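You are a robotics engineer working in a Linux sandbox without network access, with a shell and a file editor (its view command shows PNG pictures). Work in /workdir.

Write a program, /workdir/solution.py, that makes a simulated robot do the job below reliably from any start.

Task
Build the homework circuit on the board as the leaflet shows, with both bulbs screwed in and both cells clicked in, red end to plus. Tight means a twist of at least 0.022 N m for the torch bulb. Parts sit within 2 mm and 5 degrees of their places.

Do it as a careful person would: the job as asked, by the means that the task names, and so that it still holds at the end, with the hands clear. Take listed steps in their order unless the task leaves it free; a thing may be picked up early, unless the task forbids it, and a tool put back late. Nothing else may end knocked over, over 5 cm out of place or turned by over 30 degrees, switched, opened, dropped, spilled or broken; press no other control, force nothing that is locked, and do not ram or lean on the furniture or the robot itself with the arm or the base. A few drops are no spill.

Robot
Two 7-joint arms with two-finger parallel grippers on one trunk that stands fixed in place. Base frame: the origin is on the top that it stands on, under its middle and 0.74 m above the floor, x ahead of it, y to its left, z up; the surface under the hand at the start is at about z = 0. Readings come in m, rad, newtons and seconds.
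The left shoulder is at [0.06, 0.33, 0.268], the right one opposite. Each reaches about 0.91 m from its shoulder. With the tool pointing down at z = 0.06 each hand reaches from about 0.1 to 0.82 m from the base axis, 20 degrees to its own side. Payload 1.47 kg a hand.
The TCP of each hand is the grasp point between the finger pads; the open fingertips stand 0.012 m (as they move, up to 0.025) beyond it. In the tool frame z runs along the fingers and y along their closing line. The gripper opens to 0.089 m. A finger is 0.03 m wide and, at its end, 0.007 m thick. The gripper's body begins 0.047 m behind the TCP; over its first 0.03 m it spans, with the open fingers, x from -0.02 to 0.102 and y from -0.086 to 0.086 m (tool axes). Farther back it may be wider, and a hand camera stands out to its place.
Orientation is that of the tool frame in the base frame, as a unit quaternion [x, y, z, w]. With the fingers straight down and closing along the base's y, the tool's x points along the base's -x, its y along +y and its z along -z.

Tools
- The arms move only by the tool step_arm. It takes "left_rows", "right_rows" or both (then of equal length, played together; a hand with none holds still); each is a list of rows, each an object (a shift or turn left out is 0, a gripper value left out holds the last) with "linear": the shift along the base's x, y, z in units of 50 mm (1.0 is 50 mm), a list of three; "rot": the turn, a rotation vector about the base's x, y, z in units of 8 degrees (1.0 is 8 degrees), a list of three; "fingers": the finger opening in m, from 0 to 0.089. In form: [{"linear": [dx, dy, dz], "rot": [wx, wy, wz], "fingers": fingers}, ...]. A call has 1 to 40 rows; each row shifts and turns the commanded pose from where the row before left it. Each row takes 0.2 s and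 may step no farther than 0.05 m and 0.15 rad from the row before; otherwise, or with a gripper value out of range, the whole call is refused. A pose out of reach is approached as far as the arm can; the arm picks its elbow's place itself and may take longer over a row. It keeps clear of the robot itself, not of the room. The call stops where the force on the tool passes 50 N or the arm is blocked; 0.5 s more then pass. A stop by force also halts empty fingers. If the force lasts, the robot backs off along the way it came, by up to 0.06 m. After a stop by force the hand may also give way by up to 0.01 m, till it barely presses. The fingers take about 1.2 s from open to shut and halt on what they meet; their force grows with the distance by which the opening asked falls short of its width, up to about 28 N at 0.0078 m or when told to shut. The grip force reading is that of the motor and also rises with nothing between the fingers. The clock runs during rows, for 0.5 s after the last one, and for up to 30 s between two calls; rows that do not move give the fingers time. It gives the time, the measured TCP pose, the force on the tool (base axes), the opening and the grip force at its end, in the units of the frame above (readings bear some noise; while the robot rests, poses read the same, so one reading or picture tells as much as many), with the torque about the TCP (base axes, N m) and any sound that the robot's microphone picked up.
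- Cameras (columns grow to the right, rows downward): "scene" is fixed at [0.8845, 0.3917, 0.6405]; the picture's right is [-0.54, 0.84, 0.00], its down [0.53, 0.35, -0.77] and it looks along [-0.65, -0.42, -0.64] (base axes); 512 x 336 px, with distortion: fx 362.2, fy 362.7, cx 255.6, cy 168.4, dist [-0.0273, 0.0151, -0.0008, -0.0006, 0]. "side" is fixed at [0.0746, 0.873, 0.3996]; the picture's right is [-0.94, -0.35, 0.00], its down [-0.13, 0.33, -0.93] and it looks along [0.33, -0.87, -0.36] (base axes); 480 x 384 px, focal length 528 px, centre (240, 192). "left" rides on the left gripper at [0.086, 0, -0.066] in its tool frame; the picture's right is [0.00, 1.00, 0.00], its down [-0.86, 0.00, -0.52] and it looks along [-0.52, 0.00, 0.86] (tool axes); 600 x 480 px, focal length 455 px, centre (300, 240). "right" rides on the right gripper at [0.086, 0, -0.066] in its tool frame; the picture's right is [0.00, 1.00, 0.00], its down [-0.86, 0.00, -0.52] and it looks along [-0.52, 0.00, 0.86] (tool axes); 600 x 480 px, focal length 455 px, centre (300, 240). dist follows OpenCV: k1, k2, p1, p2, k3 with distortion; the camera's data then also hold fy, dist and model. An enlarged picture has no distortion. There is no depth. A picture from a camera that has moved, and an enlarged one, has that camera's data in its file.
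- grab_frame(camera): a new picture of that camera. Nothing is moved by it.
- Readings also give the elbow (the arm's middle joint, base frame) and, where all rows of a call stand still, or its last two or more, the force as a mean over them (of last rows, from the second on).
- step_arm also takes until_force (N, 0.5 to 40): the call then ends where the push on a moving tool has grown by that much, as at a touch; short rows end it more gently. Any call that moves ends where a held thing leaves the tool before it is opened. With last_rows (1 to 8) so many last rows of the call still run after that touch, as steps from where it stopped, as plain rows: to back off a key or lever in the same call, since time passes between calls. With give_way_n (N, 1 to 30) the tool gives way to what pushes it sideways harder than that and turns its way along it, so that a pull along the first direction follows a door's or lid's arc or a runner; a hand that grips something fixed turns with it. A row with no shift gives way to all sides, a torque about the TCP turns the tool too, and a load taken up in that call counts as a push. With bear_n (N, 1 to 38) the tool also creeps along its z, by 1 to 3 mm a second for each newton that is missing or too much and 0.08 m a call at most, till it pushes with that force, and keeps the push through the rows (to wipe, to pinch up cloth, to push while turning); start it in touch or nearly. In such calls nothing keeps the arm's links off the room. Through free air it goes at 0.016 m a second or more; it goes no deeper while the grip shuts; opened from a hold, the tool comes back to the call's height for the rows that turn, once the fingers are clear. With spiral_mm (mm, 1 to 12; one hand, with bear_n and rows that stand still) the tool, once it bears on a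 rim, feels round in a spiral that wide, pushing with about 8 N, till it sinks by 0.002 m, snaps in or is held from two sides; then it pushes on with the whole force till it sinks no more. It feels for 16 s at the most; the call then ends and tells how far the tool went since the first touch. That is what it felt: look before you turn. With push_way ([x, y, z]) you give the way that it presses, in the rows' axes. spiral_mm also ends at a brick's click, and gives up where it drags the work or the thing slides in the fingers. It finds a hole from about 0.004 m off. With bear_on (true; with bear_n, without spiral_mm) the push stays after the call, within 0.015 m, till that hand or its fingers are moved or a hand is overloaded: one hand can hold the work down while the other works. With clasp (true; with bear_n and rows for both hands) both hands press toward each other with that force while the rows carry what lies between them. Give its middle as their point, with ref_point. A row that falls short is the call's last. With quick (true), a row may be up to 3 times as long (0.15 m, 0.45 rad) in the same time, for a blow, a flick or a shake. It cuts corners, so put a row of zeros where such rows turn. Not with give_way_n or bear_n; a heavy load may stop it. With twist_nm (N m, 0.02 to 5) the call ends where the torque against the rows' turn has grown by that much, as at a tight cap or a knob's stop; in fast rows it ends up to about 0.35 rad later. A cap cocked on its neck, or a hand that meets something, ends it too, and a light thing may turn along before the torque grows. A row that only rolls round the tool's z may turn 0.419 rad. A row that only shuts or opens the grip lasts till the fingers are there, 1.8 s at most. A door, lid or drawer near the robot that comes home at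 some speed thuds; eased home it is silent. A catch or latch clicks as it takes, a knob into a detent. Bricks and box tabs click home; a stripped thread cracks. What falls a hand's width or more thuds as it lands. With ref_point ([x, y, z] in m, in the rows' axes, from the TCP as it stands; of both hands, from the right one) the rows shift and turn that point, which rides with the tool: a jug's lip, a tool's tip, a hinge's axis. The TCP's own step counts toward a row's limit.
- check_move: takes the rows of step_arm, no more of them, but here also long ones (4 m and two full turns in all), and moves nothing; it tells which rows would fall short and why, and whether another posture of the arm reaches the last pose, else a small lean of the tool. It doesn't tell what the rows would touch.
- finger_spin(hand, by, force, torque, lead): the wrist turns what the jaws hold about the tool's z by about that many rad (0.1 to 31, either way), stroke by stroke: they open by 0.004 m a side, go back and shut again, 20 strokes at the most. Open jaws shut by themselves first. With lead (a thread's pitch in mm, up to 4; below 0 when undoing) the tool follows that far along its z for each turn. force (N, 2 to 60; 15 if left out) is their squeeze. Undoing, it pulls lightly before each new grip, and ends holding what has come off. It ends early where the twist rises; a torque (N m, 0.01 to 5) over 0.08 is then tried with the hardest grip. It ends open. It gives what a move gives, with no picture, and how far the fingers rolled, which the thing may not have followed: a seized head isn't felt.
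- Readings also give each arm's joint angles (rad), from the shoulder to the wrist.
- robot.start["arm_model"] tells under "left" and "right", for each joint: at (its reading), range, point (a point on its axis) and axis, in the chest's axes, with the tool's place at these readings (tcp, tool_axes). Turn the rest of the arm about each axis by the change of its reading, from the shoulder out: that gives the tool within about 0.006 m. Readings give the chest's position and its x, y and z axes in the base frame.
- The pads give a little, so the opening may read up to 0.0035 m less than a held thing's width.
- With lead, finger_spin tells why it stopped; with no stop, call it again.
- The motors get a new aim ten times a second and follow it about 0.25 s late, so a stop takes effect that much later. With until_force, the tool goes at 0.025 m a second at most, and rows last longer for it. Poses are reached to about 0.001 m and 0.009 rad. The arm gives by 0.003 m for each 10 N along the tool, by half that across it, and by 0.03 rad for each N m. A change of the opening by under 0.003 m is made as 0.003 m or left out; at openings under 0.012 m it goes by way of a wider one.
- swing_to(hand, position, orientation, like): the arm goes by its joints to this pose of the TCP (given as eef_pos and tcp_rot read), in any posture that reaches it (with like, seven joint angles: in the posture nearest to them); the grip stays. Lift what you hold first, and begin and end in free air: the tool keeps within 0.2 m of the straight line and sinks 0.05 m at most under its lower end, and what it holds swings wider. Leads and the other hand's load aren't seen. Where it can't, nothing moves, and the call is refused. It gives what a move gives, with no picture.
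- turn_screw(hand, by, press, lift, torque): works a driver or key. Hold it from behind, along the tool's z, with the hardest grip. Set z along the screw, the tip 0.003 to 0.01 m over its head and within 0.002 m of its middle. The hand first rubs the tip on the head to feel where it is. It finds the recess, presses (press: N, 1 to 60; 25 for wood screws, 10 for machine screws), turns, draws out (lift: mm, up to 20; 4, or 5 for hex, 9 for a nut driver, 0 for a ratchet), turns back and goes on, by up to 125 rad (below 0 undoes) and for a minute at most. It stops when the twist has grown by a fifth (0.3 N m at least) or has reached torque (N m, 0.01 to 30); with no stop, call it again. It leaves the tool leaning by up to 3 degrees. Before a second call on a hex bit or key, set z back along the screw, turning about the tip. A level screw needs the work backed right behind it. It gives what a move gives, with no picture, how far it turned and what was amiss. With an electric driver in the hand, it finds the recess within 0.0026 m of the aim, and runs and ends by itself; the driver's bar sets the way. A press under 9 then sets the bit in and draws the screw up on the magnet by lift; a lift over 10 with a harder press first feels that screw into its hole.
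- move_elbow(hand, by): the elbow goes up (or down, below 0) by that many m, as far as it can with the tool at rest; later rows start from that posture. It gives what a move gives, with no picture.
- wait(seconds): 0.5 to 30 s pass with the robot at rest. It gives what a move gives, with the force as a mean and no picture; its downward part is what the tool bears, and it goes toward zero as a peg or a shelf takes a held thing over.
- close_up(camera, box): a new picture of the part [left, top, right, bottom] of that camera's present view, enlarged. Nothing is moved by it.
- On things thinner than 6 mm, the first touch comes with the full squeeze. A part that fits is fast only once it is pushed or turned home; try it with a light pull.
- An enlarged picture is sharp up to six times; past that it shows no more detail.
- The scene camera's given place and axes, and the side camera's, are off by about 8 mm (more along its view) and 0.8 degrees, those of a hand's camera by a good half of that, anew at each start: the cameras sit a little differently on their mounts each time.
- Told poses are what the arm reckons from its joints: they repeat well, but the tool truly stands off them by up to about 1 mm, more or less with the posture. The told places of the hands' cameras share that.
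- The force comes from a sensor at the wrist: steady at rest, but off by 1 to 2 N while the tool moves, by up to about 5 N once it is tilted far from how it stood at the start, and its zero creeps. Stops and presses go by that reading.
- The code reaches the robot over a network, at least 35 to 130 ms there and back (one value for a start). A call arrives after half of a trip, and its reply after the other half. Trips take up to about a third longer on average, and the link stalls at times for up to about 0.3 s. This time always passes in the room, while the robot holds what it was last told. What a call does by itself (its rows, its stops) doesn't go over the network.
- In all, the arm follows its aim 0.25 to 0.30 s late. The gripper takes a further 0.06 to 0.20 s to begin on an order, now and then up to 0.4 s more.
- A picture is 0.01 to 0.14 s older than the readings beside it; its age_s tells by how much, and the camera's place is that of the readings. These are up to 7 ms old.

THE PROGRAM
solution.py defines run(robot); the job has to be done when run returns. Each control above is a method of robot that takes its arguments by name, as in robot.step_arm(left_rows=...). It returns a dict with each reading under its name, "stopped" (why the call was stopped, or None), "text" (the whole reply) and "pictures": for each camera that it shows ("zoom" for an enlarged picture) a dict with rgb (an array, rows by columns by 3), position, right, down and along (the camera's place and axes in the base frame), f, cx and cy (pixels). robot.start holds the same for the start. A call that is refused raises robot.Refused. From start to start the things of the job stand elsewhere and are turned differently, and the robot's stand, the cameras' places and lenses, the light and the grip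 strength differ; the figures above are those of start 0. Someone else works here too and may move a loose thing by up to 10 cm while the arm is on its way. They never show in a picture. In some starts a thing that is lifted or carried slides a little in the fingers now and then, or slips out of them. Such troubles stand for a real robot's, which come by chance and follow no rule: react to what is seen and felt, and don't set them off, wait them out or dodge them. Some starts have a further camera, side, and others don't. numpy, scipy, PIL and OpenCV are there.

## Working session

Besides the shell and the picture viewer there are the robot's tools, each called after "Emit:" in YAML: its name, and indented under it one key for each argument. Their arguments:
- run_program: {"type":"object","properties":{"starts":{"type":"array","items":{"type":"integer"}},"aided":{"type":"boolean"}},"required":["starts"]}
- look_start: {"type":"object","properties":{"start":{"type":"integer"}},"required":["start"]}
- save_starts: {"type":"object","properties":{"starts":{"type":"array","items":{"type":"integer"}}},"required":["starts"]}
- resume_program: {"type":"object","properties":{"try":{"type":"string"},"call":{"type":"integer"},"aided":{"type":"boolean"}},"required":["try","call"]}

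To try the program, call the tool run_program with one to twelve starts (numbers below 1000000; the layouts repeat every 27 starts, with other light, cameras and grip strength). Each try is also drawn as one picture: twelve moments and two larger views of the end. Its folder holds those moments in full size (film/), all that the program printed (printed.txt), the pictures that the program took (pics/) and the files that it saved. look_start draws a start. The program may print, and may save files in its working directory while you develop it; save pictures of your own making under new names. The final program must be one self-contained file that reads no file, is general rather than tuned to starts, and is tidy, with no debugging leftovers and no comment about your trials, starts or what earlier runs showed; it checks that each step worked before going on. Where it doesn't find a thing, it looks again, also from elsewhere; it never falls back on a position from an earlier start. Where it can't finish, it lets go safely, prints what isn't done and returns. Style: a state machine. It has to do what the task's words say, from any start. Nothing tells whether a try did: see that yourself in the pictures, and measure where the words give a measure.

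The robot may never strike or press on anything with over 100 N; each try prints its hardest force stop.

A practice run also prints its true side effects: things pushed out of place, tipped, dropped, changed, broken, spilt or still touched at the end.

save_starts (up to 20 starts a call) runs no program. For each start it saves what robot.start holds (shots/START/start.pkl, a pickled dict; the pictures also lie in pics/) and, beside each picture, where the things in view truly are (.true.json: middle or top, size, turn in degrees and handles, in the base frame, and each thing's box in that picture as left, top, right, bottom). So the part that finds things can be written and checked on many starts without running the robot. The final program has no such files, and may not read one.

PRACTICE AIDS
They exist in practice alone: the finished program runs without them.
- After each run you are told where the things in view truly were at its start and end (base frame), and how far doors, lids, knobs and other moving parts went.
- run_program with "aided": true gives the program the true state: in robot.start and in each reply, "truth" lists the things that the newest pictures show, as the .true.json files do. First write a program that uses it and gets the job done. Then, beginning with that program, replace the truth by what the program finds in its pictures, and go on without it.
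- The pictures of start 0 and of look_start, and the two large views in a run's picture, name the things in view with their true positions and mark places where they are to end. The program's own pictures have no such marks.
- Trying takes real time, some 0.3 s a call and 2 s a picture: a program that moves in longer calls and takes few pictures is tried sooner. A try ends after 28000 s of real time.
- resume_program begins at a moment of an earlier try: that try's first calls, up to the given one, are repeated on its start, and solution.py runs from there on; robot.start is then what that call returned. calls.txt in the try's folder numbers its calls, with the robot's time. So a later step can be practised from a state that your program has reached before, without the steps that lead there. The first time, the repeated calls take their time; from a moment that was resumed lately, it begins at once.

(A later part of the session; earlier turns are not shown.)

```bash
cd /workdir; wc -l src/*.py tools/*.py; ls runs
```

```text
   97 src/a_frames.py
  101 src/b_things.py
  147 src/c_kinematics.py
  111 src/d_views.py
  155 src/e_fit.py
  131 src/f_find.py
  150 src/g_room.py
  197 src/h_arm.py
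  214 src/i_plan.py
   63 tools/dev.py
   58 tools/exlib.py
   20 tools/geo1.py
   73 tools/geo2.py
   41 tools/geo3.py
   16 tools/grip1.py
   35 tools/kin.py
   11 tools/layouts.py
   25 tools/plot_layouts.py
   32 tools/survey_exp.py
 1677 total
003_start0
004_start0
005_start0
006_start0
007_start0
008_start0
009_start0
010_start0
011_start0
012_start0
013_start1
013_start14
013_start15
013_start17
013_start23
013_start3
013_start4
013_start9
```

```bash
cd /workdir; cat src/a_frames.py src/b_things.py src/c_kinematics.py
```

```text
"""Builds the homework circuit: blocks onto their pins, cells into their cradles, bulbs into their sockets.

The hand cameras survey the table and are calibrated on the board. A state machine then takes the parts in the
leaflet's order. Each part is looked at before it is gripped, measured in the fingers, pushed home under force
control and checked. Lengths are in m, angles in rad, and a pose is a 4 x 4 matrix in the base frame.
"""
import itertools
from dataclasses import dataclass, field

import cv2
import numpy as np
from scipy import ndimage
from scipy.optimize import least_squares
from scipy.sparse.csgraph import dijkstra
from scipy.spatial.transform import Rotation

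# ---------------------------------------------------------------------------------------------------------------------
# Frames
# ---------------------------------------------------------------------------------------------------------------------

DEG = np.pi / 180


def frame(position=(0, 0, 0), rotation=np.eye(3)):
    pose = np.eye(4)
    pose[:3, :3] = rotation
    pose[:3, 3] = position
    return pose


def shift(x=0.0, y=0.0, z=0.0):
    return frame((x, y, z))


def turn(x=0.0, y=0.0, z=0.0):
    """The turn with this rotation vector."""
    return frame(rotation=cv2.Rodrigues(np.array([x, y, z], float))[0])


def nudge(six):
    """The pose made of a shift and a rotation vector."""
    return shift(*six[:3]) @ turn(*six[3:])


def inverse(pose):
    return np.linalg.inv(pose)


def apply(pose, points):
    return np.asarray(points) @ np.swapaxes(pose[..., :3, :3], -1, -2) + pose[..., None, :3, 3]


def rotation_vector(pose):
    return Rotation.from_matrix(pose[:3, :3]).as_rotvec()


def heading(pose):
    return np.arctan2(pose[1, 0], pose[0, 0])


def apart(a, b):
    """The distance and the angle between two poses."""
    return np.linalg.norm(a[:3, 3] - b[:3, 3]), np.linalg.norm(rotation_vector(inverse(a) @ b))


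def unit(vectors):
    return vectors / np.maximum(np.linalg.norm(vectors, axis=-1, keepdims=True), 1e-12)


@dataclass
class Box:
    pose: np.ndarray
    half: np.ndarray

    @classmethod
    def between(cls, low, high):
        low, high = np.array(low), np.array(high)
        return cls(frame((low + high) / 2), abs(high - low) / 2)

    def moved(self, pose):
        return Box(pose @ self.pose, self.half)

    def corners(self):
        return apply(self.pose, np.array(list(itertools.product((-1, 1), repeat=3))) * self.half)

    def distance(self, points):
        beyond = abs((points - self.pose[:3, 3]) @ self.pose[:3, :3]) - self.half
        return np.linalg.norm(np.maximum(beyond, 0), axis=-1) + np.minimum(beyond.max(-1), 0)

    def hides(self, points, eye):
        """Which of the points the box hides from the eye."""
        start = (points - self.pose[:3, 3]) @ self.pose[:3, :3]
        way = unit((eye - points) @ self.pose[:3, :3]) + 1e-12
        a, b = (-self.half - start) / way, (self.half - start) / way
        return np.maximum(a, b).min(-1) > np.maximum(np.minimum(a, b).max(-1), 0) + 2e-4


# ---------------------------------------------------------------------------------------------------------------------
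# The board and the parts
# ---------------------------------------------------------------------------------------------------------------------
# The board's frame lies in the middle of its top, with x toward the cradles. A part's frame lies in the middle of its
# body or its glass, with x along it: toward a cell's red end and toward a bulb's thread.

BOARD_TOP = 0.012
BOARD_HALF = np.array([0.1, 0.135])
PITCH = 0.07
STRIP_WIDTH = 0.006
STRIP_LENGTH = 0.021
PIN_FROM_NODE = 0.018
PIN_HEIGHT = 0.01
CRADLES = ((0.07, 0.0), (0.07, 0.07))
CRADLE_BOXES = [Box.between((x - 0.0095, y - 0.0295, 0), (x + 0.0095, y + 0.0295, 0.0155)) for x, y in CRADLES]
BLOCK_HALF = np.array([0.025, 0.009, 0.008])
CELL_RADIUS = 0.007
GLASS_RADIUS = 0.0075
BULB_FOOT = 0.0203
BULB_LYING = turn(y=-3 * DEG)
SOCKET_RIM = 0.018


def board_strips():
    """The node and the direction of each brass strip."""
    nodes = [np.array([i, j, 0]) * PITCH for i in (-1, 0, 1) for j in (-1.5, -0.5, 0.5, 1.5)]
    for node, other in itertools.permutations(nodes, 2):
        middle = (node + other)[:2] / 2
        if np.linalg.norm(other - node) < 1.1 * PITCH and not any(np.allclose(middle, place) for place in CRADLES):
            yield node, unit(other - node)


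STRIPS = list(board_strips())


@dataclass
class Solid:
    """A convex piece of one colour."""
    colour: str
    points: np.ndarray

    def __post_init__(self):
        self.box = Box.between(self.points.min(0), self.points.max(0))


def rod(colour, axis, profile, centre=(0, 0, 0)):
    """A solid of revolution about a part's axis; the profile lists (place along the axis, radius)."""
    rings = [(along, radius * np.cos(a), radius * np.sin(a))
             for along, radius in profile for a in np.arange(0, 360, 15) * DEG]
    return Solid(colour, np.roll(rings, axis, axis=1) + centre)


def block(colour, *fittings):
    eyelets = [rod("brass", 2, [(BLOCK_HALF[2], 0.0042)], (x, 0, 0)) for x in (-0.017, 0.017)]
    return [Solid(colour, Box(np.eye(4), BLOCK_HALF).corners()), *fittings, *eyelets]


SOLIDS = {
    "switch": block("red", rod("pale", 2, [(0.008, 0.0075), (0.01, 0.0075)]),
                    rod("pale", 2, [(0.01, 0.005), (0.018, 0.005), (0.019, 0.0045)])),
    "resistor": block("green", rod("pale", 0, [(-0.009, 0.0032), (0.009, 0.0032)], (0, 0, 0.0114))),
    "holder": block("yellow", rod("brass", 2, [(0.008, 0.007), (SOCKET_RIM, 0.007)])),
    "link": block("blue"),
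    "cell": [rod("blue", 0, [(-0.025, CELL_RADIUS), (0.011, CELL_RADIUS)]),
             rod("red", 0, [(0.011, CELL_RADIUS), (0.0232, CELL_RADIUS), (0.0238, 0.0064)])],
    "bulb": [rod("pale", 0, [(-0.0087, 0.0045), (-0.008, 0.0062), (-0.0068, 0.0072), (-0.005, GLASS_RADIUS),
                             (0.005, GLASS_RADIUS), (0.009, 0.0048)]),
             rod("pale", 0, [(0.009, 0.0045), (0.0194, 0.0045), (BULB_FOOT, 0.0036)])],
}


@dataclass(eq=False)
class Part:
    kind: str
    pose: np.ndarray

    def boxes(self):
        return [solid.box.moved(self.pose) for solid in SOLIDS[self.kind] if solid.box.half.min() > 1e-4]


@dataclass(eq=False)
class Slot:
    """A place of the circuit, with the pose that its part is to have in the board's frame."""
    kind: str
    pose: np.ndarray
    part: Part = None


def circuit():
    """The places in the order of the leaflet's steps."""
    along_x, along_y = np.eye(4), turn(z=-90 * DEG)
    blocks = [("switch", 0.07, -0.07, along_y), ("resistor", -0.035, -0.035, along_x),
              ("holder", 0, 0, along_y), ("holder", -0.07, 0, along_y),
              ("link", 0.035, 0.105, along_x), ("link", 0, 0.07, along_y), ("link", -0.035, 0.035, along_x),
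              ("link", 0, -0.07, along_y), ("link", 0.035, -0.105, along_x)]
    return ([Slot(kind, shift(x, y, BLOCK_HALF[2]) @ way) for kind, x, y, way in blocks]
            + [Slot("cell", shift(x, y, 0.011) @ along_y) for x, y in CRADLES]
            + [Slot("bulb", shift(x, y, 0.02 + BULB_FOOT) @ turn(y=90 * DEG))
               for kind, x, y, _ in blocks if kind == "holder"])


# ---------------------------------------------------------------------------------------------------------------------
# Kinematics
# ---------------------------------------------------------------------------------------------------------------------

TOOL_DOWN = turn(y=np.pi)
CAMERA_MOUNT = shift(0.0865, 0, -0.0661) @ turn(z=90 * DEG) @ turn(x=-31.14 * DEG)
WIDE_OPEN = 0.089

# Balls (x, y, z from the shoulder, radius) over the right arm's second to sixth link in the zero posture.
# The left arm is its mirror image.
LINK_BALLS = (
    [(0, 0, 0, 0.055), (0, 0.045, 0, 0.052), (0, 0.085, 0, 0.053), (0, 0.088, 0.06, 0.05), (0, 0.085, 0.125, 0.052),
     (0, 0.04, 0.125, 0.05), (0, 0, 0.125, 0.05), (0, 0, 0.18, 0.048)],
    [(0.008, 0, 0.235, 0.05), (0.052, 0.025, 0.293, 0.05), (0.052, -0.02, 0.293, 0.05)],
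    [(0.052, -0.072, 0.293, 0.05), (0.015, -0.072, 0.34, 0.048), (-0.025, -0.07, 0.38, 0.05),
     (-0.025, -0.025, 0.38, 0.048), (-0.025, 0.01, 0.38, 0.046), (-0.025, 0, 0.43, 0.046)],
    [(-0.025, 0, 0.475, 0.045), (-0.025, -0.015, 0.525, 0.045), (-0.025, -0.045, 0.58, 0.042),
     (-0.025, -0.045, 0.636, 0.046)],
    [(-0.025, 0.02, 0.636, 0.047), (-0.065, 0, 0.636, 0.046)])
UPPER_ARM, LOWER_ARM = slice(0, 8), slice(19, None)


def fingertip(gap):
    """How far the fingertips stand beyond the TCP."""
    return np.interp(gap, (0, 0.018, 0.032, 0.05, 0.089), (0.0246, 0.0252, 0.0248, 0.023, 0.0123))


def finger_boxes(gap):
    tip = fingertip(gap)
    steps = ((tip, tip - 0.012, 0.007), (tip - 0.012, tip - 0.04, 0.013), (tip - 0.04, tip - 0.075, 0.022))
    return [Box.between((-0.0155, side * gap / 2, far), (0.0155, side * (gap / 2 + thick), near))
            for side in (-1, 1) for far, near, thick in steps]


def hand_balls(gap):
    """The hand as balls (x, y, z, radius) in the tool frame."""
    tip = fingertip(gap)
    knuckle = np.array([gap / 2 + 0.009, tip - 0.047])
    crank = np.array([0.04 + 0.36 * gap, -0.04 - 0.3 * gap])
    balls = []
    for side in (-1, 1):
        balls += [(x, side * (gap / 2 + 0.0035), tip - z, 0.0035)
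                  for x in (-0.0125, -0.006, 0, 0.006, 0.0125) for z in (0.003, 0.01)]
        balls += [(x, side * (gap / 2 + 0.0065), tip - z, 0.0065)
                  for x in (-0.0095, 0, 0.0095) for z in (0.018, 0.028, 0.038)]
        balls += [(x, side * y, z, 0.012) for x in (-0.007, 0.007) for y, z in np.linspace(knuckle, crank, 4)]
        balls += [(0, side * 0.026, z, radius) for z, radius in ((-0.072, 0.028), (-0.1, 0.031), (-0.13, 0.035))]
    balls += [(0, 0, z, 0.043) for z in (-0.155, -0.185, -0.215, -0.25, -0.28)]
    balls += [(-0.04, 0, -0.09, 0.021), (-0.04, 0, -0.108, 0.021)]
    balls += [(0.095, 0, -0.079, 0.022), (0.072, 0, -0.095, 0.018), (0.048, 0, -0.11, 0.018)]
    return np.array(balls)


def angle_about(axis, a, b):
    """The turn about the axis that takes direction a toward direction b."""
    return np.arctan2(np.cross(a, b) @ axis, (a * b).sum(-1) - (a @ axis) * (b @ axis))


def two_turns(outer, inner, a, b, sign):
    """The turns about two axes at right angles that take vector a to vector b."""
    along_outer, along_inner = b @ outer, a @ inner
    rest = (a * a).sum(-1) - along_outer ** 2 - along_inner ** 2
    across = sign * np.sqrt(np.where(rest >= 0, rest, np.nan))
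    middle = (along_outer[:, None] * outer + along_inner[:, None] * inner
              + across[:, None] * np.cross(outer, inner))
    return angle_about(outer, middle, b), angle_about(inner, a, middle)


def crossing(point_a, axis_a, point_b, axis_b):
    along = np.linalg.lstsq(np.stack([axis_a, -axis_b], 1), point_b - point_a, rcond=None)[0]
    return point_a + along[0] * axis_a


class Chain:
    """The seven joints of one arm, reckoned from the posture in which they all read zero."""

    def __init__(self, start, hand):
        model = start["arm_model"][hand]
        chest = frame(start["chest position"], np.array(start["chest axes"]).T)
        self.low, self.high = np.array(model["range"]).T
        self.set_axes(apply(chest, model["point"]), unit(np.array(model["axis"]) @ chest[:3, :3].T))
        back = self.links(-np.array(model["at"]))
        self.tool = back[6] @ chest @ frame(model["tcp"], np.array(model["tool_axes"]).T)
        self.set_axes(apply(back, self.points[:, None])[:, 0], (back[:, :3, :3] @ self.axes[..., None])[..., 0])
        self.shoulder = crossing(self.points[0], self.axes[0], self.points[1], self.axes[1])
        self.wrist = crossing(self.points[4], self.axes[4], self.points[5], self.axes[5])
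        self.elbow = self.points[3] + self.axes[3] * ((self.shoulder - self.points[3]) @ self.axes[3])
        self.link_balls = [np.array(balls) * (1, -np.sign(self.shoulder[1]), 1, 1) for balls in LINK_BALLS]

    def set_axes(self, points, axes):
        self.points, self.axes = points, axes
        self.twists = np.zeros((7, 4, 4))
        self.twists[:, :3, :3] = np.cross(np.eye(3), axes[:, None])
        self.twists[:, :3, 3] = np.cross(points, axes)

    def joint(self, index, angle):
        twist, angle = self.twists[index], np.asarray(angle)[..., None, None]
        return np.eye(4) + np.sin(angle) * twist + (1 - np.cos(angle)) * (twist @ twist)

    def links(self, postures):
        """How each link has moved from the zero posture; the first index is the link."""
        return np.array(list(itertools.accumulate((self.joint(i, postures[..., i]) for i in range(7)), np.matmul)))

    def tool_pose(self, postures):
        return self.links(postures)[6] @ self.tool

    def postures(self, tool, rolls=np.arange(-170, 171, 5) * DEG):
        """All postures that give this tool pose with the last joint at one of the rolls."""
        roll = np.tile(rolls, 4)
        wrist_sign = np.repeat((1, -1, 1, -1), len(rolls))
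        shoulder_sign = np.repeat((1, 1, -1, -1), len(rolls))
        sixth = tool @ inverse(self.tool) @ self.joint(6, -roll)
        span = apply(inverse(sixth), [self.shoulder])[:, 0] - self.wrist
        upper, fore = self.shoulder - self.elbow, self.wrist - self.elbow
        cosine = (upper @ upper + fore @ fore - (span * span).sum(-1)) / (2 * np.sqrt((upper @ upper) * (fore @ fore)))
        bend = angle_about(self.axes[3], fore, upper) - np.arccos(np.where(abs(cosine) <= 1, cosine, np.nan))
        target = apply(self.joint(3, -bend), [self.shoulder])[:, 0] - self.wrist
        q5, q6 = two_turns(self.axes[4], self.axes[5], span, target, wrist_sign)
        third = (sixth @ self.joint(5, -q6) @ self.joint(4, -q5) @ self.joint(3, -bend))[:, :3, :3]
        q1, q2 = two_turns(self.axes[0], self.axes[1], np.tile(self.axes[2], (len(roll), 1)), third @ self.axes[2],
                           shoulder_sign)
        rest = (self.joint(1, -q2) @ self.joint(0, -q1))[:, :3, :3] @ third
        q3 = angle_about(self.axes[2], self.axes[1], rest @ self.axes[1])
        found = (np.stack([q1, q2, q3, bend, q5, q6, roll], 1) - self.low) % (2 * np.pi) + self.low
        return found[(found > self.low + 0.06).all(1) & (found < self.high - 0.06).all(1)]

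    def nearest(self, tool, like):
        """The posture for this tool pose that is nearest to another, or None if there is none close by."""
        found = self.postures(tool, like[6] + np.arange(-20, 20.1, 1) * DEG)
        gaps = np.linalg.norm(found - like, axis=1)
        return found[gaps.argmin()] if len(found) and gaps.min() < 1.0 else None

    def strain(self, postures):
        """How awkward postures are: twisted, stretched or near a joint's stop."""
        room = np.minimum(postures - self.low, self.high - postures)
        return (0.5 * postures[..., 2] ** 2 + 0.25 * postures[..., 4] ** 2
                + 12 * (np.maximum(0.45 - room, 0) ** 2).sum(-1) + 6 * np.maximum(1.0 - postures[..., 3], 0) ** 2
                + np.maximum(-postures[..., 5], 0))

    def balls(self, postures, in_hand):
        """Centres and radii of balls that cover the moving links and what rides on the tool."""
        links = self.links(postures)
        centres = [apply(link, balls[:, :3] + self.shoulder) for link, balls in zip(links[1:], self.link_balls)]
        centres.append(apply(links[6] @ self.tool, in_hand[:, :3]))
        return np.concatenate(centres, -2), np.concatenate([*self.link_balls, in_hand])[:, 3]
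```

```bash
cd /workdir; cat src/d_views.py src/e_fit.py src/f_find.py
```

```text
# ---------------------------------------------------------------------------------------------------------------------
# Pictures and the board in them
# ---------------------------------------------------------------------------------------------------------------------


@dataclass
class Camera:
    """What is learnt about a camera: how it sits off its told place, and the gains that balance its colours."""
    offset: np.ndarray = field(default_factory=lambda: np.eye(4))
    gains: np.ndarray = field(default_factory=lambda: np.ones(3, np.float32))


class View:
    def __init__(self, picture, camera, gap=None):
        self.rgb = np.asarray(picture["rgb"], np.uint8)
        self.told = frame(picture["position"], np.array([picture["right"], picture["down"], picture["along"]]).T)
        self.told[:3, :3] = Rotation.from_matrix(self.told[:3, :3]).as_matrix()
        self.lens = np.array([[picture["f"], 0, picture["cx"] - 0.5], [0, picture["f"], picture["cy"] - 0.5], [0, 0, 1]])
        self.size = np.array(self.rgb.shape[1::-1])
        self.camera, self.gap = camera, gap

    @property
    def pose(self):
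        return self.told @ self.camera.offset

    @property
    def eye(self):
        return self.pose[:3, 3]

    @property
    def tool(self):
        return self.told @ inverse(CAMERA_MOUNT)

    def fingers(self):
        return [] if self.gap is None else [box.moved(self.tool) for box in finger_boxes(self.gap)]

    def colours(self):
        return self.rgb * self.camera.gains

    def project(self, points, pose=None):
        pose = self.pose if pose is None else pose
        rays = (points - pose[:3, 3]) @ pose[:3, :3] @ self.lens.T
        return rays[..., :2] / np.maximum(rays[..., 2:], 1e-4)

    def pixels(self, length, pose):
        """How many pixels a length spans at a thing's distance."""
        return length * self.lens[0, 0] / np.linalg.norm(pose[:3, 3] - self.eye)

    def shows(self, pixels, border=0):
        return ((pixels >= border) & (pixels <= self.size - 1 - border)).all(-1)

    def at(self, pixels):
        """The colours at those of the pixels that lie in the picture."""
        columns, rows = np.round(pixels[self.shows(pixels)]).astype(int).T
        return self.rgb[rows, columns].astype(np.float32)

    def on_level(self, pixels, height):
        """The points at this height that the pixels show."""
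        rays = np.insert(np.asarray(pixels, float), 2, 1, axis=-1) @ inverse(self.lens).T @ self.pose[:3, :3].T
        return self.eye + rays * (height - self.eye[2]) / np.minimum(rays[..., 2:], -1e-6)

    def plan(self, image, origin, step, shape, height, blank=0):
        """The image laid onto a level grid whose rows run along x and whose columns run along y."""
        grid = np.array([[0, step, origin[0]], [step, 0, origin[1]], [0, 0, height], [0, 0, 1]])
        warp = self.lens @ (inverse(self.pose) @ grid)[:3]
        flat = cv2.warpPerspective(image, warp, tuple(shape[::-1]), flags=cv2.INTER_LINEAR | cv2.WARP_INVERSE_MAP,
                                   borderValue=blank)
        flat[np.add.outer(np.arange(shape[0]) * warp[2, 1], np.arange(shape[1]) * warp[2, 0]) < -warp[2, 2]] = blank
        return flat


def board_template(step, yaw):
    """The board as its blue light shows it, on a grid like that of View.plan."""
    fine = step / 3
    image = np.full((3 * (2 * int(0.175 / step) + 1),) * 2, 0.15, np.float32)

    def paint(box, value):
        corners = box.moved(turn(z=yaw)).corners()[:, 1::-1] / fine + (len(image) - 1) / 2
        cv2.fillConvexPoly(image, cv2.convexHull(np.round(corners).astype(np.int32)), value)

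    paint(Box(np.eye(4), np.append(BOARD_HALF, 0)), 1.0)
    for node, way in STRIPS:
        across = np.cross((0, 0, 1), way) * STRIP_WIDTH / 2
        paint(Box.between(node - across, node + way * STRIP_LENGTH + across), 0.2)
    for box in CRADLE_BOXES:
        paint(box, 0.0)
    return cv2.resize(image, None, fx=1 / 3, fy=1 / 3, interpolation=cv2.INTER_AREA)


def find_board(view, near=None):
    """The board's rough pose in a view and how well it matches, searched everywhere or near a known pose."""
    if near is None:
        step, origin, span, yaws = 0.004, np.array([-0.15, -1.0]), (1.1, 2.0), np.arange(-180, 180, 4) * DEG
    else:
        step, origin, span, yaws = 0.002, near[:2, 3] - 0.24, (0.48, 0.48), heading(near) + np.arange(-6, 7) * DEG
    flat = view.plan(view.rgb[..., 2].astype(np.float32), origin, step, (np.array(span) / step).astype(int), BOARD_TOP)

    def detail(image):
        return image - cv2.GaussianBlur(image, None, 0.012 / step)

    flat, best = detail(flat), (None, -1.0)
    flat[::2, ::2] += 0.5
    for yaw in yaws:
        template = detail(board_template(step, yaw))
        _, score, _, corner = cv2.minMaxLoc(cv2.matchTemplate(flat, template, cv2.TM_CCOEFF_NORMED))
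        if score > best[1]:
            x, y = origin + (np.array(corner[::-1]) + len(template) // 2) * step
            best = (shift(x, y, BOARD_TOP) @ turn(z=yaw), score)
    return best


# ---------------------------------------------------------------------------------------------------------------------
# Fitting shapes to the edges in pictures
# ---------------------------------------------------------------------------------------------------------------------

EDGE_STEP = 0.5


@dataclass
class Edges:
    """Points of a model, and the lines in a view on which they were found."""
    view: View
    points: np.ndarray
    normals: np.ndarray
    lines: np.ndarray
    sought: int

    def misses(self, pose, camera=None):
        return (self.view.project(apply(pose, self.points), camera) * self.normals).sum(-1) - self.lines


def seek_edges(view, pose, points, tangents, inward, reach, strength, hiders=()):
    """Looks across the model's edges, as far as the reach, for the strongest step in the picture."""
    places = apply(pose, points)
    pixels = view.project(places)
    along = unit(view.project(apply(pose, points + 1e-4 * tangents)) - pixels)
    normals = along[:, ::-1] * (1, -1)
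    normals *= np.where(((view.project(apply(pose, inward)) - pixels) * normals).sum(-1) > 0, -1, 1)[:, None]
    radius = int(max(2.0, view.pixels(reach, pose)) / EDGE_STEP) + 8
    seen = view.shows(pixels, 5)
    for box in [*view.fingers(), *hiders]:
        seen &= ~box.hides(places, view.eye)
    points, pixels, normals = points[seen], pixels[seen], normals[seen]
    if not seen.any():
        return Edges(view, points, normals, np.zeros(0), 0)
    offsets = np.arange(-radius, radius + 1) * EDGE_STEP
    across = (pixels[:, None] + offsets[:, None] * normals[:, None]).astype(np.float32)
    aside = (normals[:, None, ::-1] * (1, -1)).astype(np.float32)
    profile = sum(cv2.remap(view.rgb, across + k * aside, None, cv2.INTER_LINEAR, borderMode=cv2.BORDER_REPLICATE)
                  .astype(np.float32) for k in (-1, 0, 1)) / 3 * view.camera.gains
    steps = strength(profile) * np.exp(-0.7 * (offsets / (radius * EDGE_STEP)) ** 2)
    peak = steps[:, 7:-7].argmax(1) + 7
    before, best, after = (steps[np.arange(len(peak)), peak + k] for k in (-1, 0, 1))
    found = (best > 1) & (best >= np.maximum(before, after))
    offset = offsets[peak] + EDGE_STEP * 0.5 * (before - after) / np.minimum(before - 2 * best + after, -1e-6)
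    return Edges(view, points[found], normals[found], ((pixels * normals).sum(-1) + offset)[found], len(points))


def slope(profile):
    return ndimage.gaussian_filter1d(profile, 1.5, axis=1, order=1) / EDGE_STEP


def solve(misses, start, spread, scale):
    """Robust least squares for unknowns that are expected within the spread about zero."""
    unknowns = np.array(start, float)
    for _ in range(5):
        miss = misses(unknowns)
        if not len(miss):
            break
        slopes = np.stack([(misses(unknowns + step) - miss) / 1e-6 for step in np.eye(len(unknowns)) * 1e-6], 1)
        weights = min(1.0, 100 / len(miss)) / (1 + (miss / scale) ** 2) ** 2
        firmness = 1 / np.asarray(spread) ** 2
        unknowns -= np.linalg.solve((slopes.T * weights) @ slopes + np.diag(firmness),
                                    (slopes.T * weights) @ miss + firmness * unknowns)
    return unknowns


@dataclass
class Fit:
    pose: np.ndarray
    edges: list

    def hits(self):
        return np.array([(abs(edges.misses(self.pose)) < max(1.5, edges.view.pixels(0.0004, self.pose))).sum()
                         for edges in self.edges])

    def shares(self):
        return self.hits() / np.maximum([edges.sought for edges in self.edges], 20)

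    @property
    def share(self):
        """How much of what should be in sight was found where it should be."""
        return self.hits().sum() / max(sum(edges.sought for edges in self.edges), 20)


def settle(seek, views, pose, spread, reaches):
    """Moves a pose, within the spread along and about its own axes, till the model lies on the views' edges."""
    unknowns, found = np.zeros(6), []
    for reach in reaches:
        found = [seek(view, pose @ nudge(unknowns), reach) for view in views]
        pixels = max(view.pixels(reach, pose) for view in views)

        def misses(trial):
            moved = pose @ nudge(trial)
            return np.concatenate([edges.misses(moved) for edges in found])

        unknowns = solve(misses, unknowns, spread, max(pixels, 1.5))
    return Fit(pose @ nudge(unknowns), found)


def strip_edges():
    """Points on the strips' long edges, with the edge's direction and a point inside."""
    return np.array([(node + along * way + side * STRIP_WIDTH / 2 * np.cross((0, 0, 1), way), way, node + along * way)
                     for node, way in STRIPS for along in np.linspace(0.007, 0.014, 4) for side in (-1, 1)])


STRIP_EDGES = np.swapaxes(strip_edges(), 0, 1)


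def fit_board(view, pose, spread, reaches, hiders=()):
    hiders = [*hiders, *(box.moved(pose) for box in CRADLE_BOXES)]

    def brass_to_board(profile):
        return slope(profile[..., 2]) / (0.04 * profile[..., 2].max(1, keepdims=True) + 2)

    def seek(view, pose, reach):
        return seek_edges(view, pose, *STRIP_EDGES, reach, brass_to_board, hiders)

    return settle(seek, [view], pose, spread, reaches)


def calibrate(views, rough):
    """Finds the board's pose and each camera's offset and colour balance from views of the board."""
    fits = []
    for view in views:
        pose, score = find_board(view, rough)
        if score > 0.45:
            fit = fit_board(view, pose, [0.005] * 3 + [0.02] * 3, (0.005, 0.003, 0.002))
            fits += [fit] * int(fit.share > 0.6)
    found = [fit.edges[0] for fit in fits]
    cameras = list({id(view.camera): view.camera for view in views}.values())
    if any(sum(edges.view.camera is camera for edges in found) < 2 for camera in cameras):
        raise Trouble("the board was not seen well enough to calibrate the cameras")
    middle = shift(*np.median([fit.pose[:2, 3] for fit in fits], axis=0), BOARD_TOP) @ turn(z=heading(fits[0].pose))

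    def misses(unknowns):
        for camera, six in zip(cameras, unknowns[3:].reshape(-1, 6)):
            camera.offset = nudge(six)
        board = middle @ shift(*unknowns[:2]) @ turn(z=unknowns[2])
        return np.concatenate([edges.misses(board) for edges in found])

    spread = [0.1] * 3 + ([0.02] * 3 + [0.05] * 3) * len(cameras)
    unknowns = np.zeros(len(spread))
    for scale in (50, 5, 1.5):
        unknowns = solve(misses, unknowns, spread, scale)
    if np.median(abs(misses(unknowns))) > 1.0:
        raise Trouble("the views of the board disagree")
    board = middle @ shift(*unknowns[:2]) @ turn(z=unknowns[2])
    bare = apply(board, [(x, y, 0) for x in (-0.035, 0.035) for y in (-0.07, 0, 0.07)])
    for camera in cameras:
        tints = np.concatenate([view.at(view.project(bare)) for view in views if view.camera is camera])
        tint = np.median(tints / tints[:, 1:2].clip(1), axis=0)
        camera.gains = (1 / tint).astype(np.float32)
    return board, found


# ---------------------------------------------------------------------------------------------------------------------
# Finding the parts
# ---------------------------------------------------------------------------------------------------------------------

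# For each colour, the hues in degrees and the saturations at which it begins, is full, stays full and ends.
COLOURS = {
    "red": ((-35, -20, 9, 16), (0.35, 0.55, 1, 2)),
    "wood": ((8, 15, 30, 35), (0.3, 0.42, 0.84, 0.95)),
    "brass": ((22, 28, 40, 44), (0.35, 0.55, 1, 2)),
    "yellow": ((37, 42, 70, 85), (0.25, 0.45, 1, 2)),
    "green": ((70, 95, 160, 180), (0.2, 0.4, 1, 2)),
    "blue": ((185, 200, 245, 270), (0.2, 0.4, 1, 2)),
    "pale": ((-62, -61, 301, 302), (-1, 0, 0.35, 0.58)),
}
LYING_SPREAD = np.array([0.01, 0.01, 0.0015, 0.01, 0.03, 0.3])


def likeness(colours, name):
    """How much balanced colours are of the named one, from 0 to 1."""
    hue, saturation, value = cv2.split(cv2.cvtColor(colours, cv2.COLOR_RGB2HSV))
    hues, saturations = COLOURS[name]
    return (np.interp((hue + 60) % 360 - 60, hues, (0, 1, 1, 0))
            * np.interp(saturation * value / (value + 6), saturations, (0, 1, 1, 0)))


def outline(solid, view, pose):
    """Points on a solid's outline in a view, with the outline's direction there."""
    pixels = view.project(apply(pose, solid.points))
    hull = cv2.convexHull(pixels.astype(np.float32), returnPoints=False)[:, 0]
    ahead = np.roll(hull, -1)
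    lengths = np.linalg.norm(pixels[ahead] - pixels[hull], axis=1) + 1e-9
    count = int(np.linalg.norm(solid.box.half) / 0.0005) + 4
    marks = (np.arange(count) + 0.5) / count * lengths.sum()
    side = np.searchsorted(lengths.cumsum(), marks)
    sides = (solid.points[ahead] - solid.points[hull])[side]
    points = solid.points[ahead][side] - sides * ((lengths.cumsum()[side] - marks) / lengths[side])[:, None]
    return points, unit(sides), np.ptp(pixels, axis=0).max()


def fit_part(kind, views, pose, spread, reaches, hiders=()):
    def seek(view, pose, reach):
        found = []
        for solid in SOLIDS[kind]:
            def out_of_colour(profile):
                like = likeness(profile, solid.colour)
                step = np.linalg.norm(slope(profile), axis=-1) * 60 / (profile.max((1, 2))[:, None] + 40)
                return step * np.roll(like, 4, 1) * (1 - (0.7 if solid.colour == "pale" else 0.95) * np.roll(like, -4, 1))

            points, tangents, size = outline(solid, view, pose)
            if size > 14 or kind in ("cell", "bulb") or not found:
                others = [other.box.moved(pose) for other in SOLIDS[kind] if other is not solid]
                found.append(seek_edges(view, pose, points, tangents, solid.box.pose[None, :3, 3], reach, out_of_colour,
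                                        [*others, *hiders]))
        return Edges(view, *(np.concatenate([getattr(edges, name) for edges in found])
                             for name in ("points", "normals", "lines")), sum(edges.sought for edges in found))

    return settle(seek, views, pose, spread, reaches)


def resting_poses(kind, fallen):
    """How a part may lie on the table with its length along x; the fallen ways come after the usual ones."""
    if kind == "cell":
        return [shift(0.007 * way, 0, CELL_RADIUS) @ turn(z=np.arccos(way)) for way in (1, -1)]
    if kind == "bulb":
        return [shift(-0.004 * way, 0, 0.0072) @ turn(z=np.arccos(way)) @ BULB_LYING for way in (1, -1)]
    poses = [shift(z=BLOCK_HALF[2])]
    if fallen:
        poses += [shift(z=BLOCK_HALF[1]) @ turn(x=way * 90 * DEG) for way in (1, -1)]
        poses += [shift(z=BLOCK_HALF[2]) @ turn(x=np.pi)] * (kind == "link")
    return poses


def patches(view, colour, height):
    """The level poses of the patches of a colour that have about a part's size."""
    mask = cv2.morphologyEx((likeness(view.colours(), colour) > 0.5).astype(np.uint8), cv2.MORPH_OPEN, np.ones((2, 2)))
    if colour == "pale":
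        mask &= view.rgb.max(-1) > 60
    mask = cv2.morphologyEx(mask, cv2.MORPH_CLOSE, np.ones((3, 3)))
    count, labels, stats, _ = cv2.connectedComponentsWithStats(mask)
    for label in np.flatnonzero((stats[:, 4] > 60) & (stats[:, 4] < 40000) & (np.arange(count) > 0)):
        left, top, width, tall, _ = stats[label]
        pixels = cv2.convexHull(cv2.findNonZero((labels[top:top + tall, left:left + width] == label).astype(np.uint8)))
        hull = view.on_level(pixels[:, 0] + (left, top), height)[:, :2]
        moments = cv2.moments((hull * 1000).astype(np.float32))
        if 130 < moments["m00"] < 2600 and np.ptp(hull, axis=0).max() < 0.085:
            yaw = 0.5 * np.arctan2(2 * moments["mu11"], moments["mu20"] - moments["mu02"])
            yield shift(*np.array([moments["m10"], moments["m01"]]) / moments["m00"] / 1000) @ turn(z=yaw)


def filled(kind, view, pose):
    """How far a part's body shows its colour where it is thought to be, from 0 to 1."""
    shares = []
    for solid in SOLIDS[kind][:2 if kind in ("cell", "bulb") else 1]:
        middle = solid.box.pose[:3, 3]
        rim = outline(solid, view, pose)[0]
        points = apply(pose, np.concatenate([middle + share * (rim - middle) for share in (0.45, 0.75)]))
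        for box in view.fingers():
            points = points[~box.hides(points, view.eye)]
        colours = view.at(view.project(points)) * view.camera.gains
        if len(colours) > 5:
            shares.append(likeness(colours[None], solid.colour).mean())
    return min(1.0, min(shares, default=0) / (0.85 if kind == "bulb" else 0.6))


def sureness(kind, fit):
    """For each view of a fit, how well the part's outline and its colour show there."""
    return fit.shares() * [filled(kind, edges.view, fit.pose) for edges in fit.edges]


def find_parts(kind, views, known=(), level=0.0, fallen=False):
    """The parts of a kind on which several views agree and that are not known yet, the surest first."""
    found = []
    for view in views:
        for patch in patches(view, SOLIDS[kind][0].colour, level + 0.008):
            taken = [box for part in [*known, *(part for _, part in found)] for box in part.boxes()]
            if any(box.distance(patch[:3, 3] + (0, 0, level + 0.008)) < 0.004 for box in taken):
                continue
            guesses = [shift(z=level) @ patch @ lying for lying in resting_poses(kind, fallen)]
            fits = [fit_part(kind, [view], guess, LYING_SPREAD, (0.005, 0.003, 0.0015))
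                    for guess in guesses if filled(kind, view, guess) > 0.3]
            seen = max(fits, key=lambda fit: sureness(kind, fit)[0], default=None)
            if seen is None or sureness(kind, seen)[0] < 0.45:
                continue
            showing = [other for other in views if other is view or other.shows(other.project(seen.pose[:3, 3]), 15)]
            fit = fit_part(kind, showing, seen.pose, LYING_SPREAD * (1, 1, 6, 1, 3, 1), (0.006, 0.004, 0.002, 0.002))
            best = np.sort(np.append(sureness(kind, fit), (0, 0)))[::-1][:3]
            if best[1] > 0.6 and -0.002 < fit.pose[2, 3] - level < 0.04:
                found.append((best.mean(), Part(kind, fit.pose)))
    return [part for _, part in sorted(found, key=lambda item: -item[0])]
```

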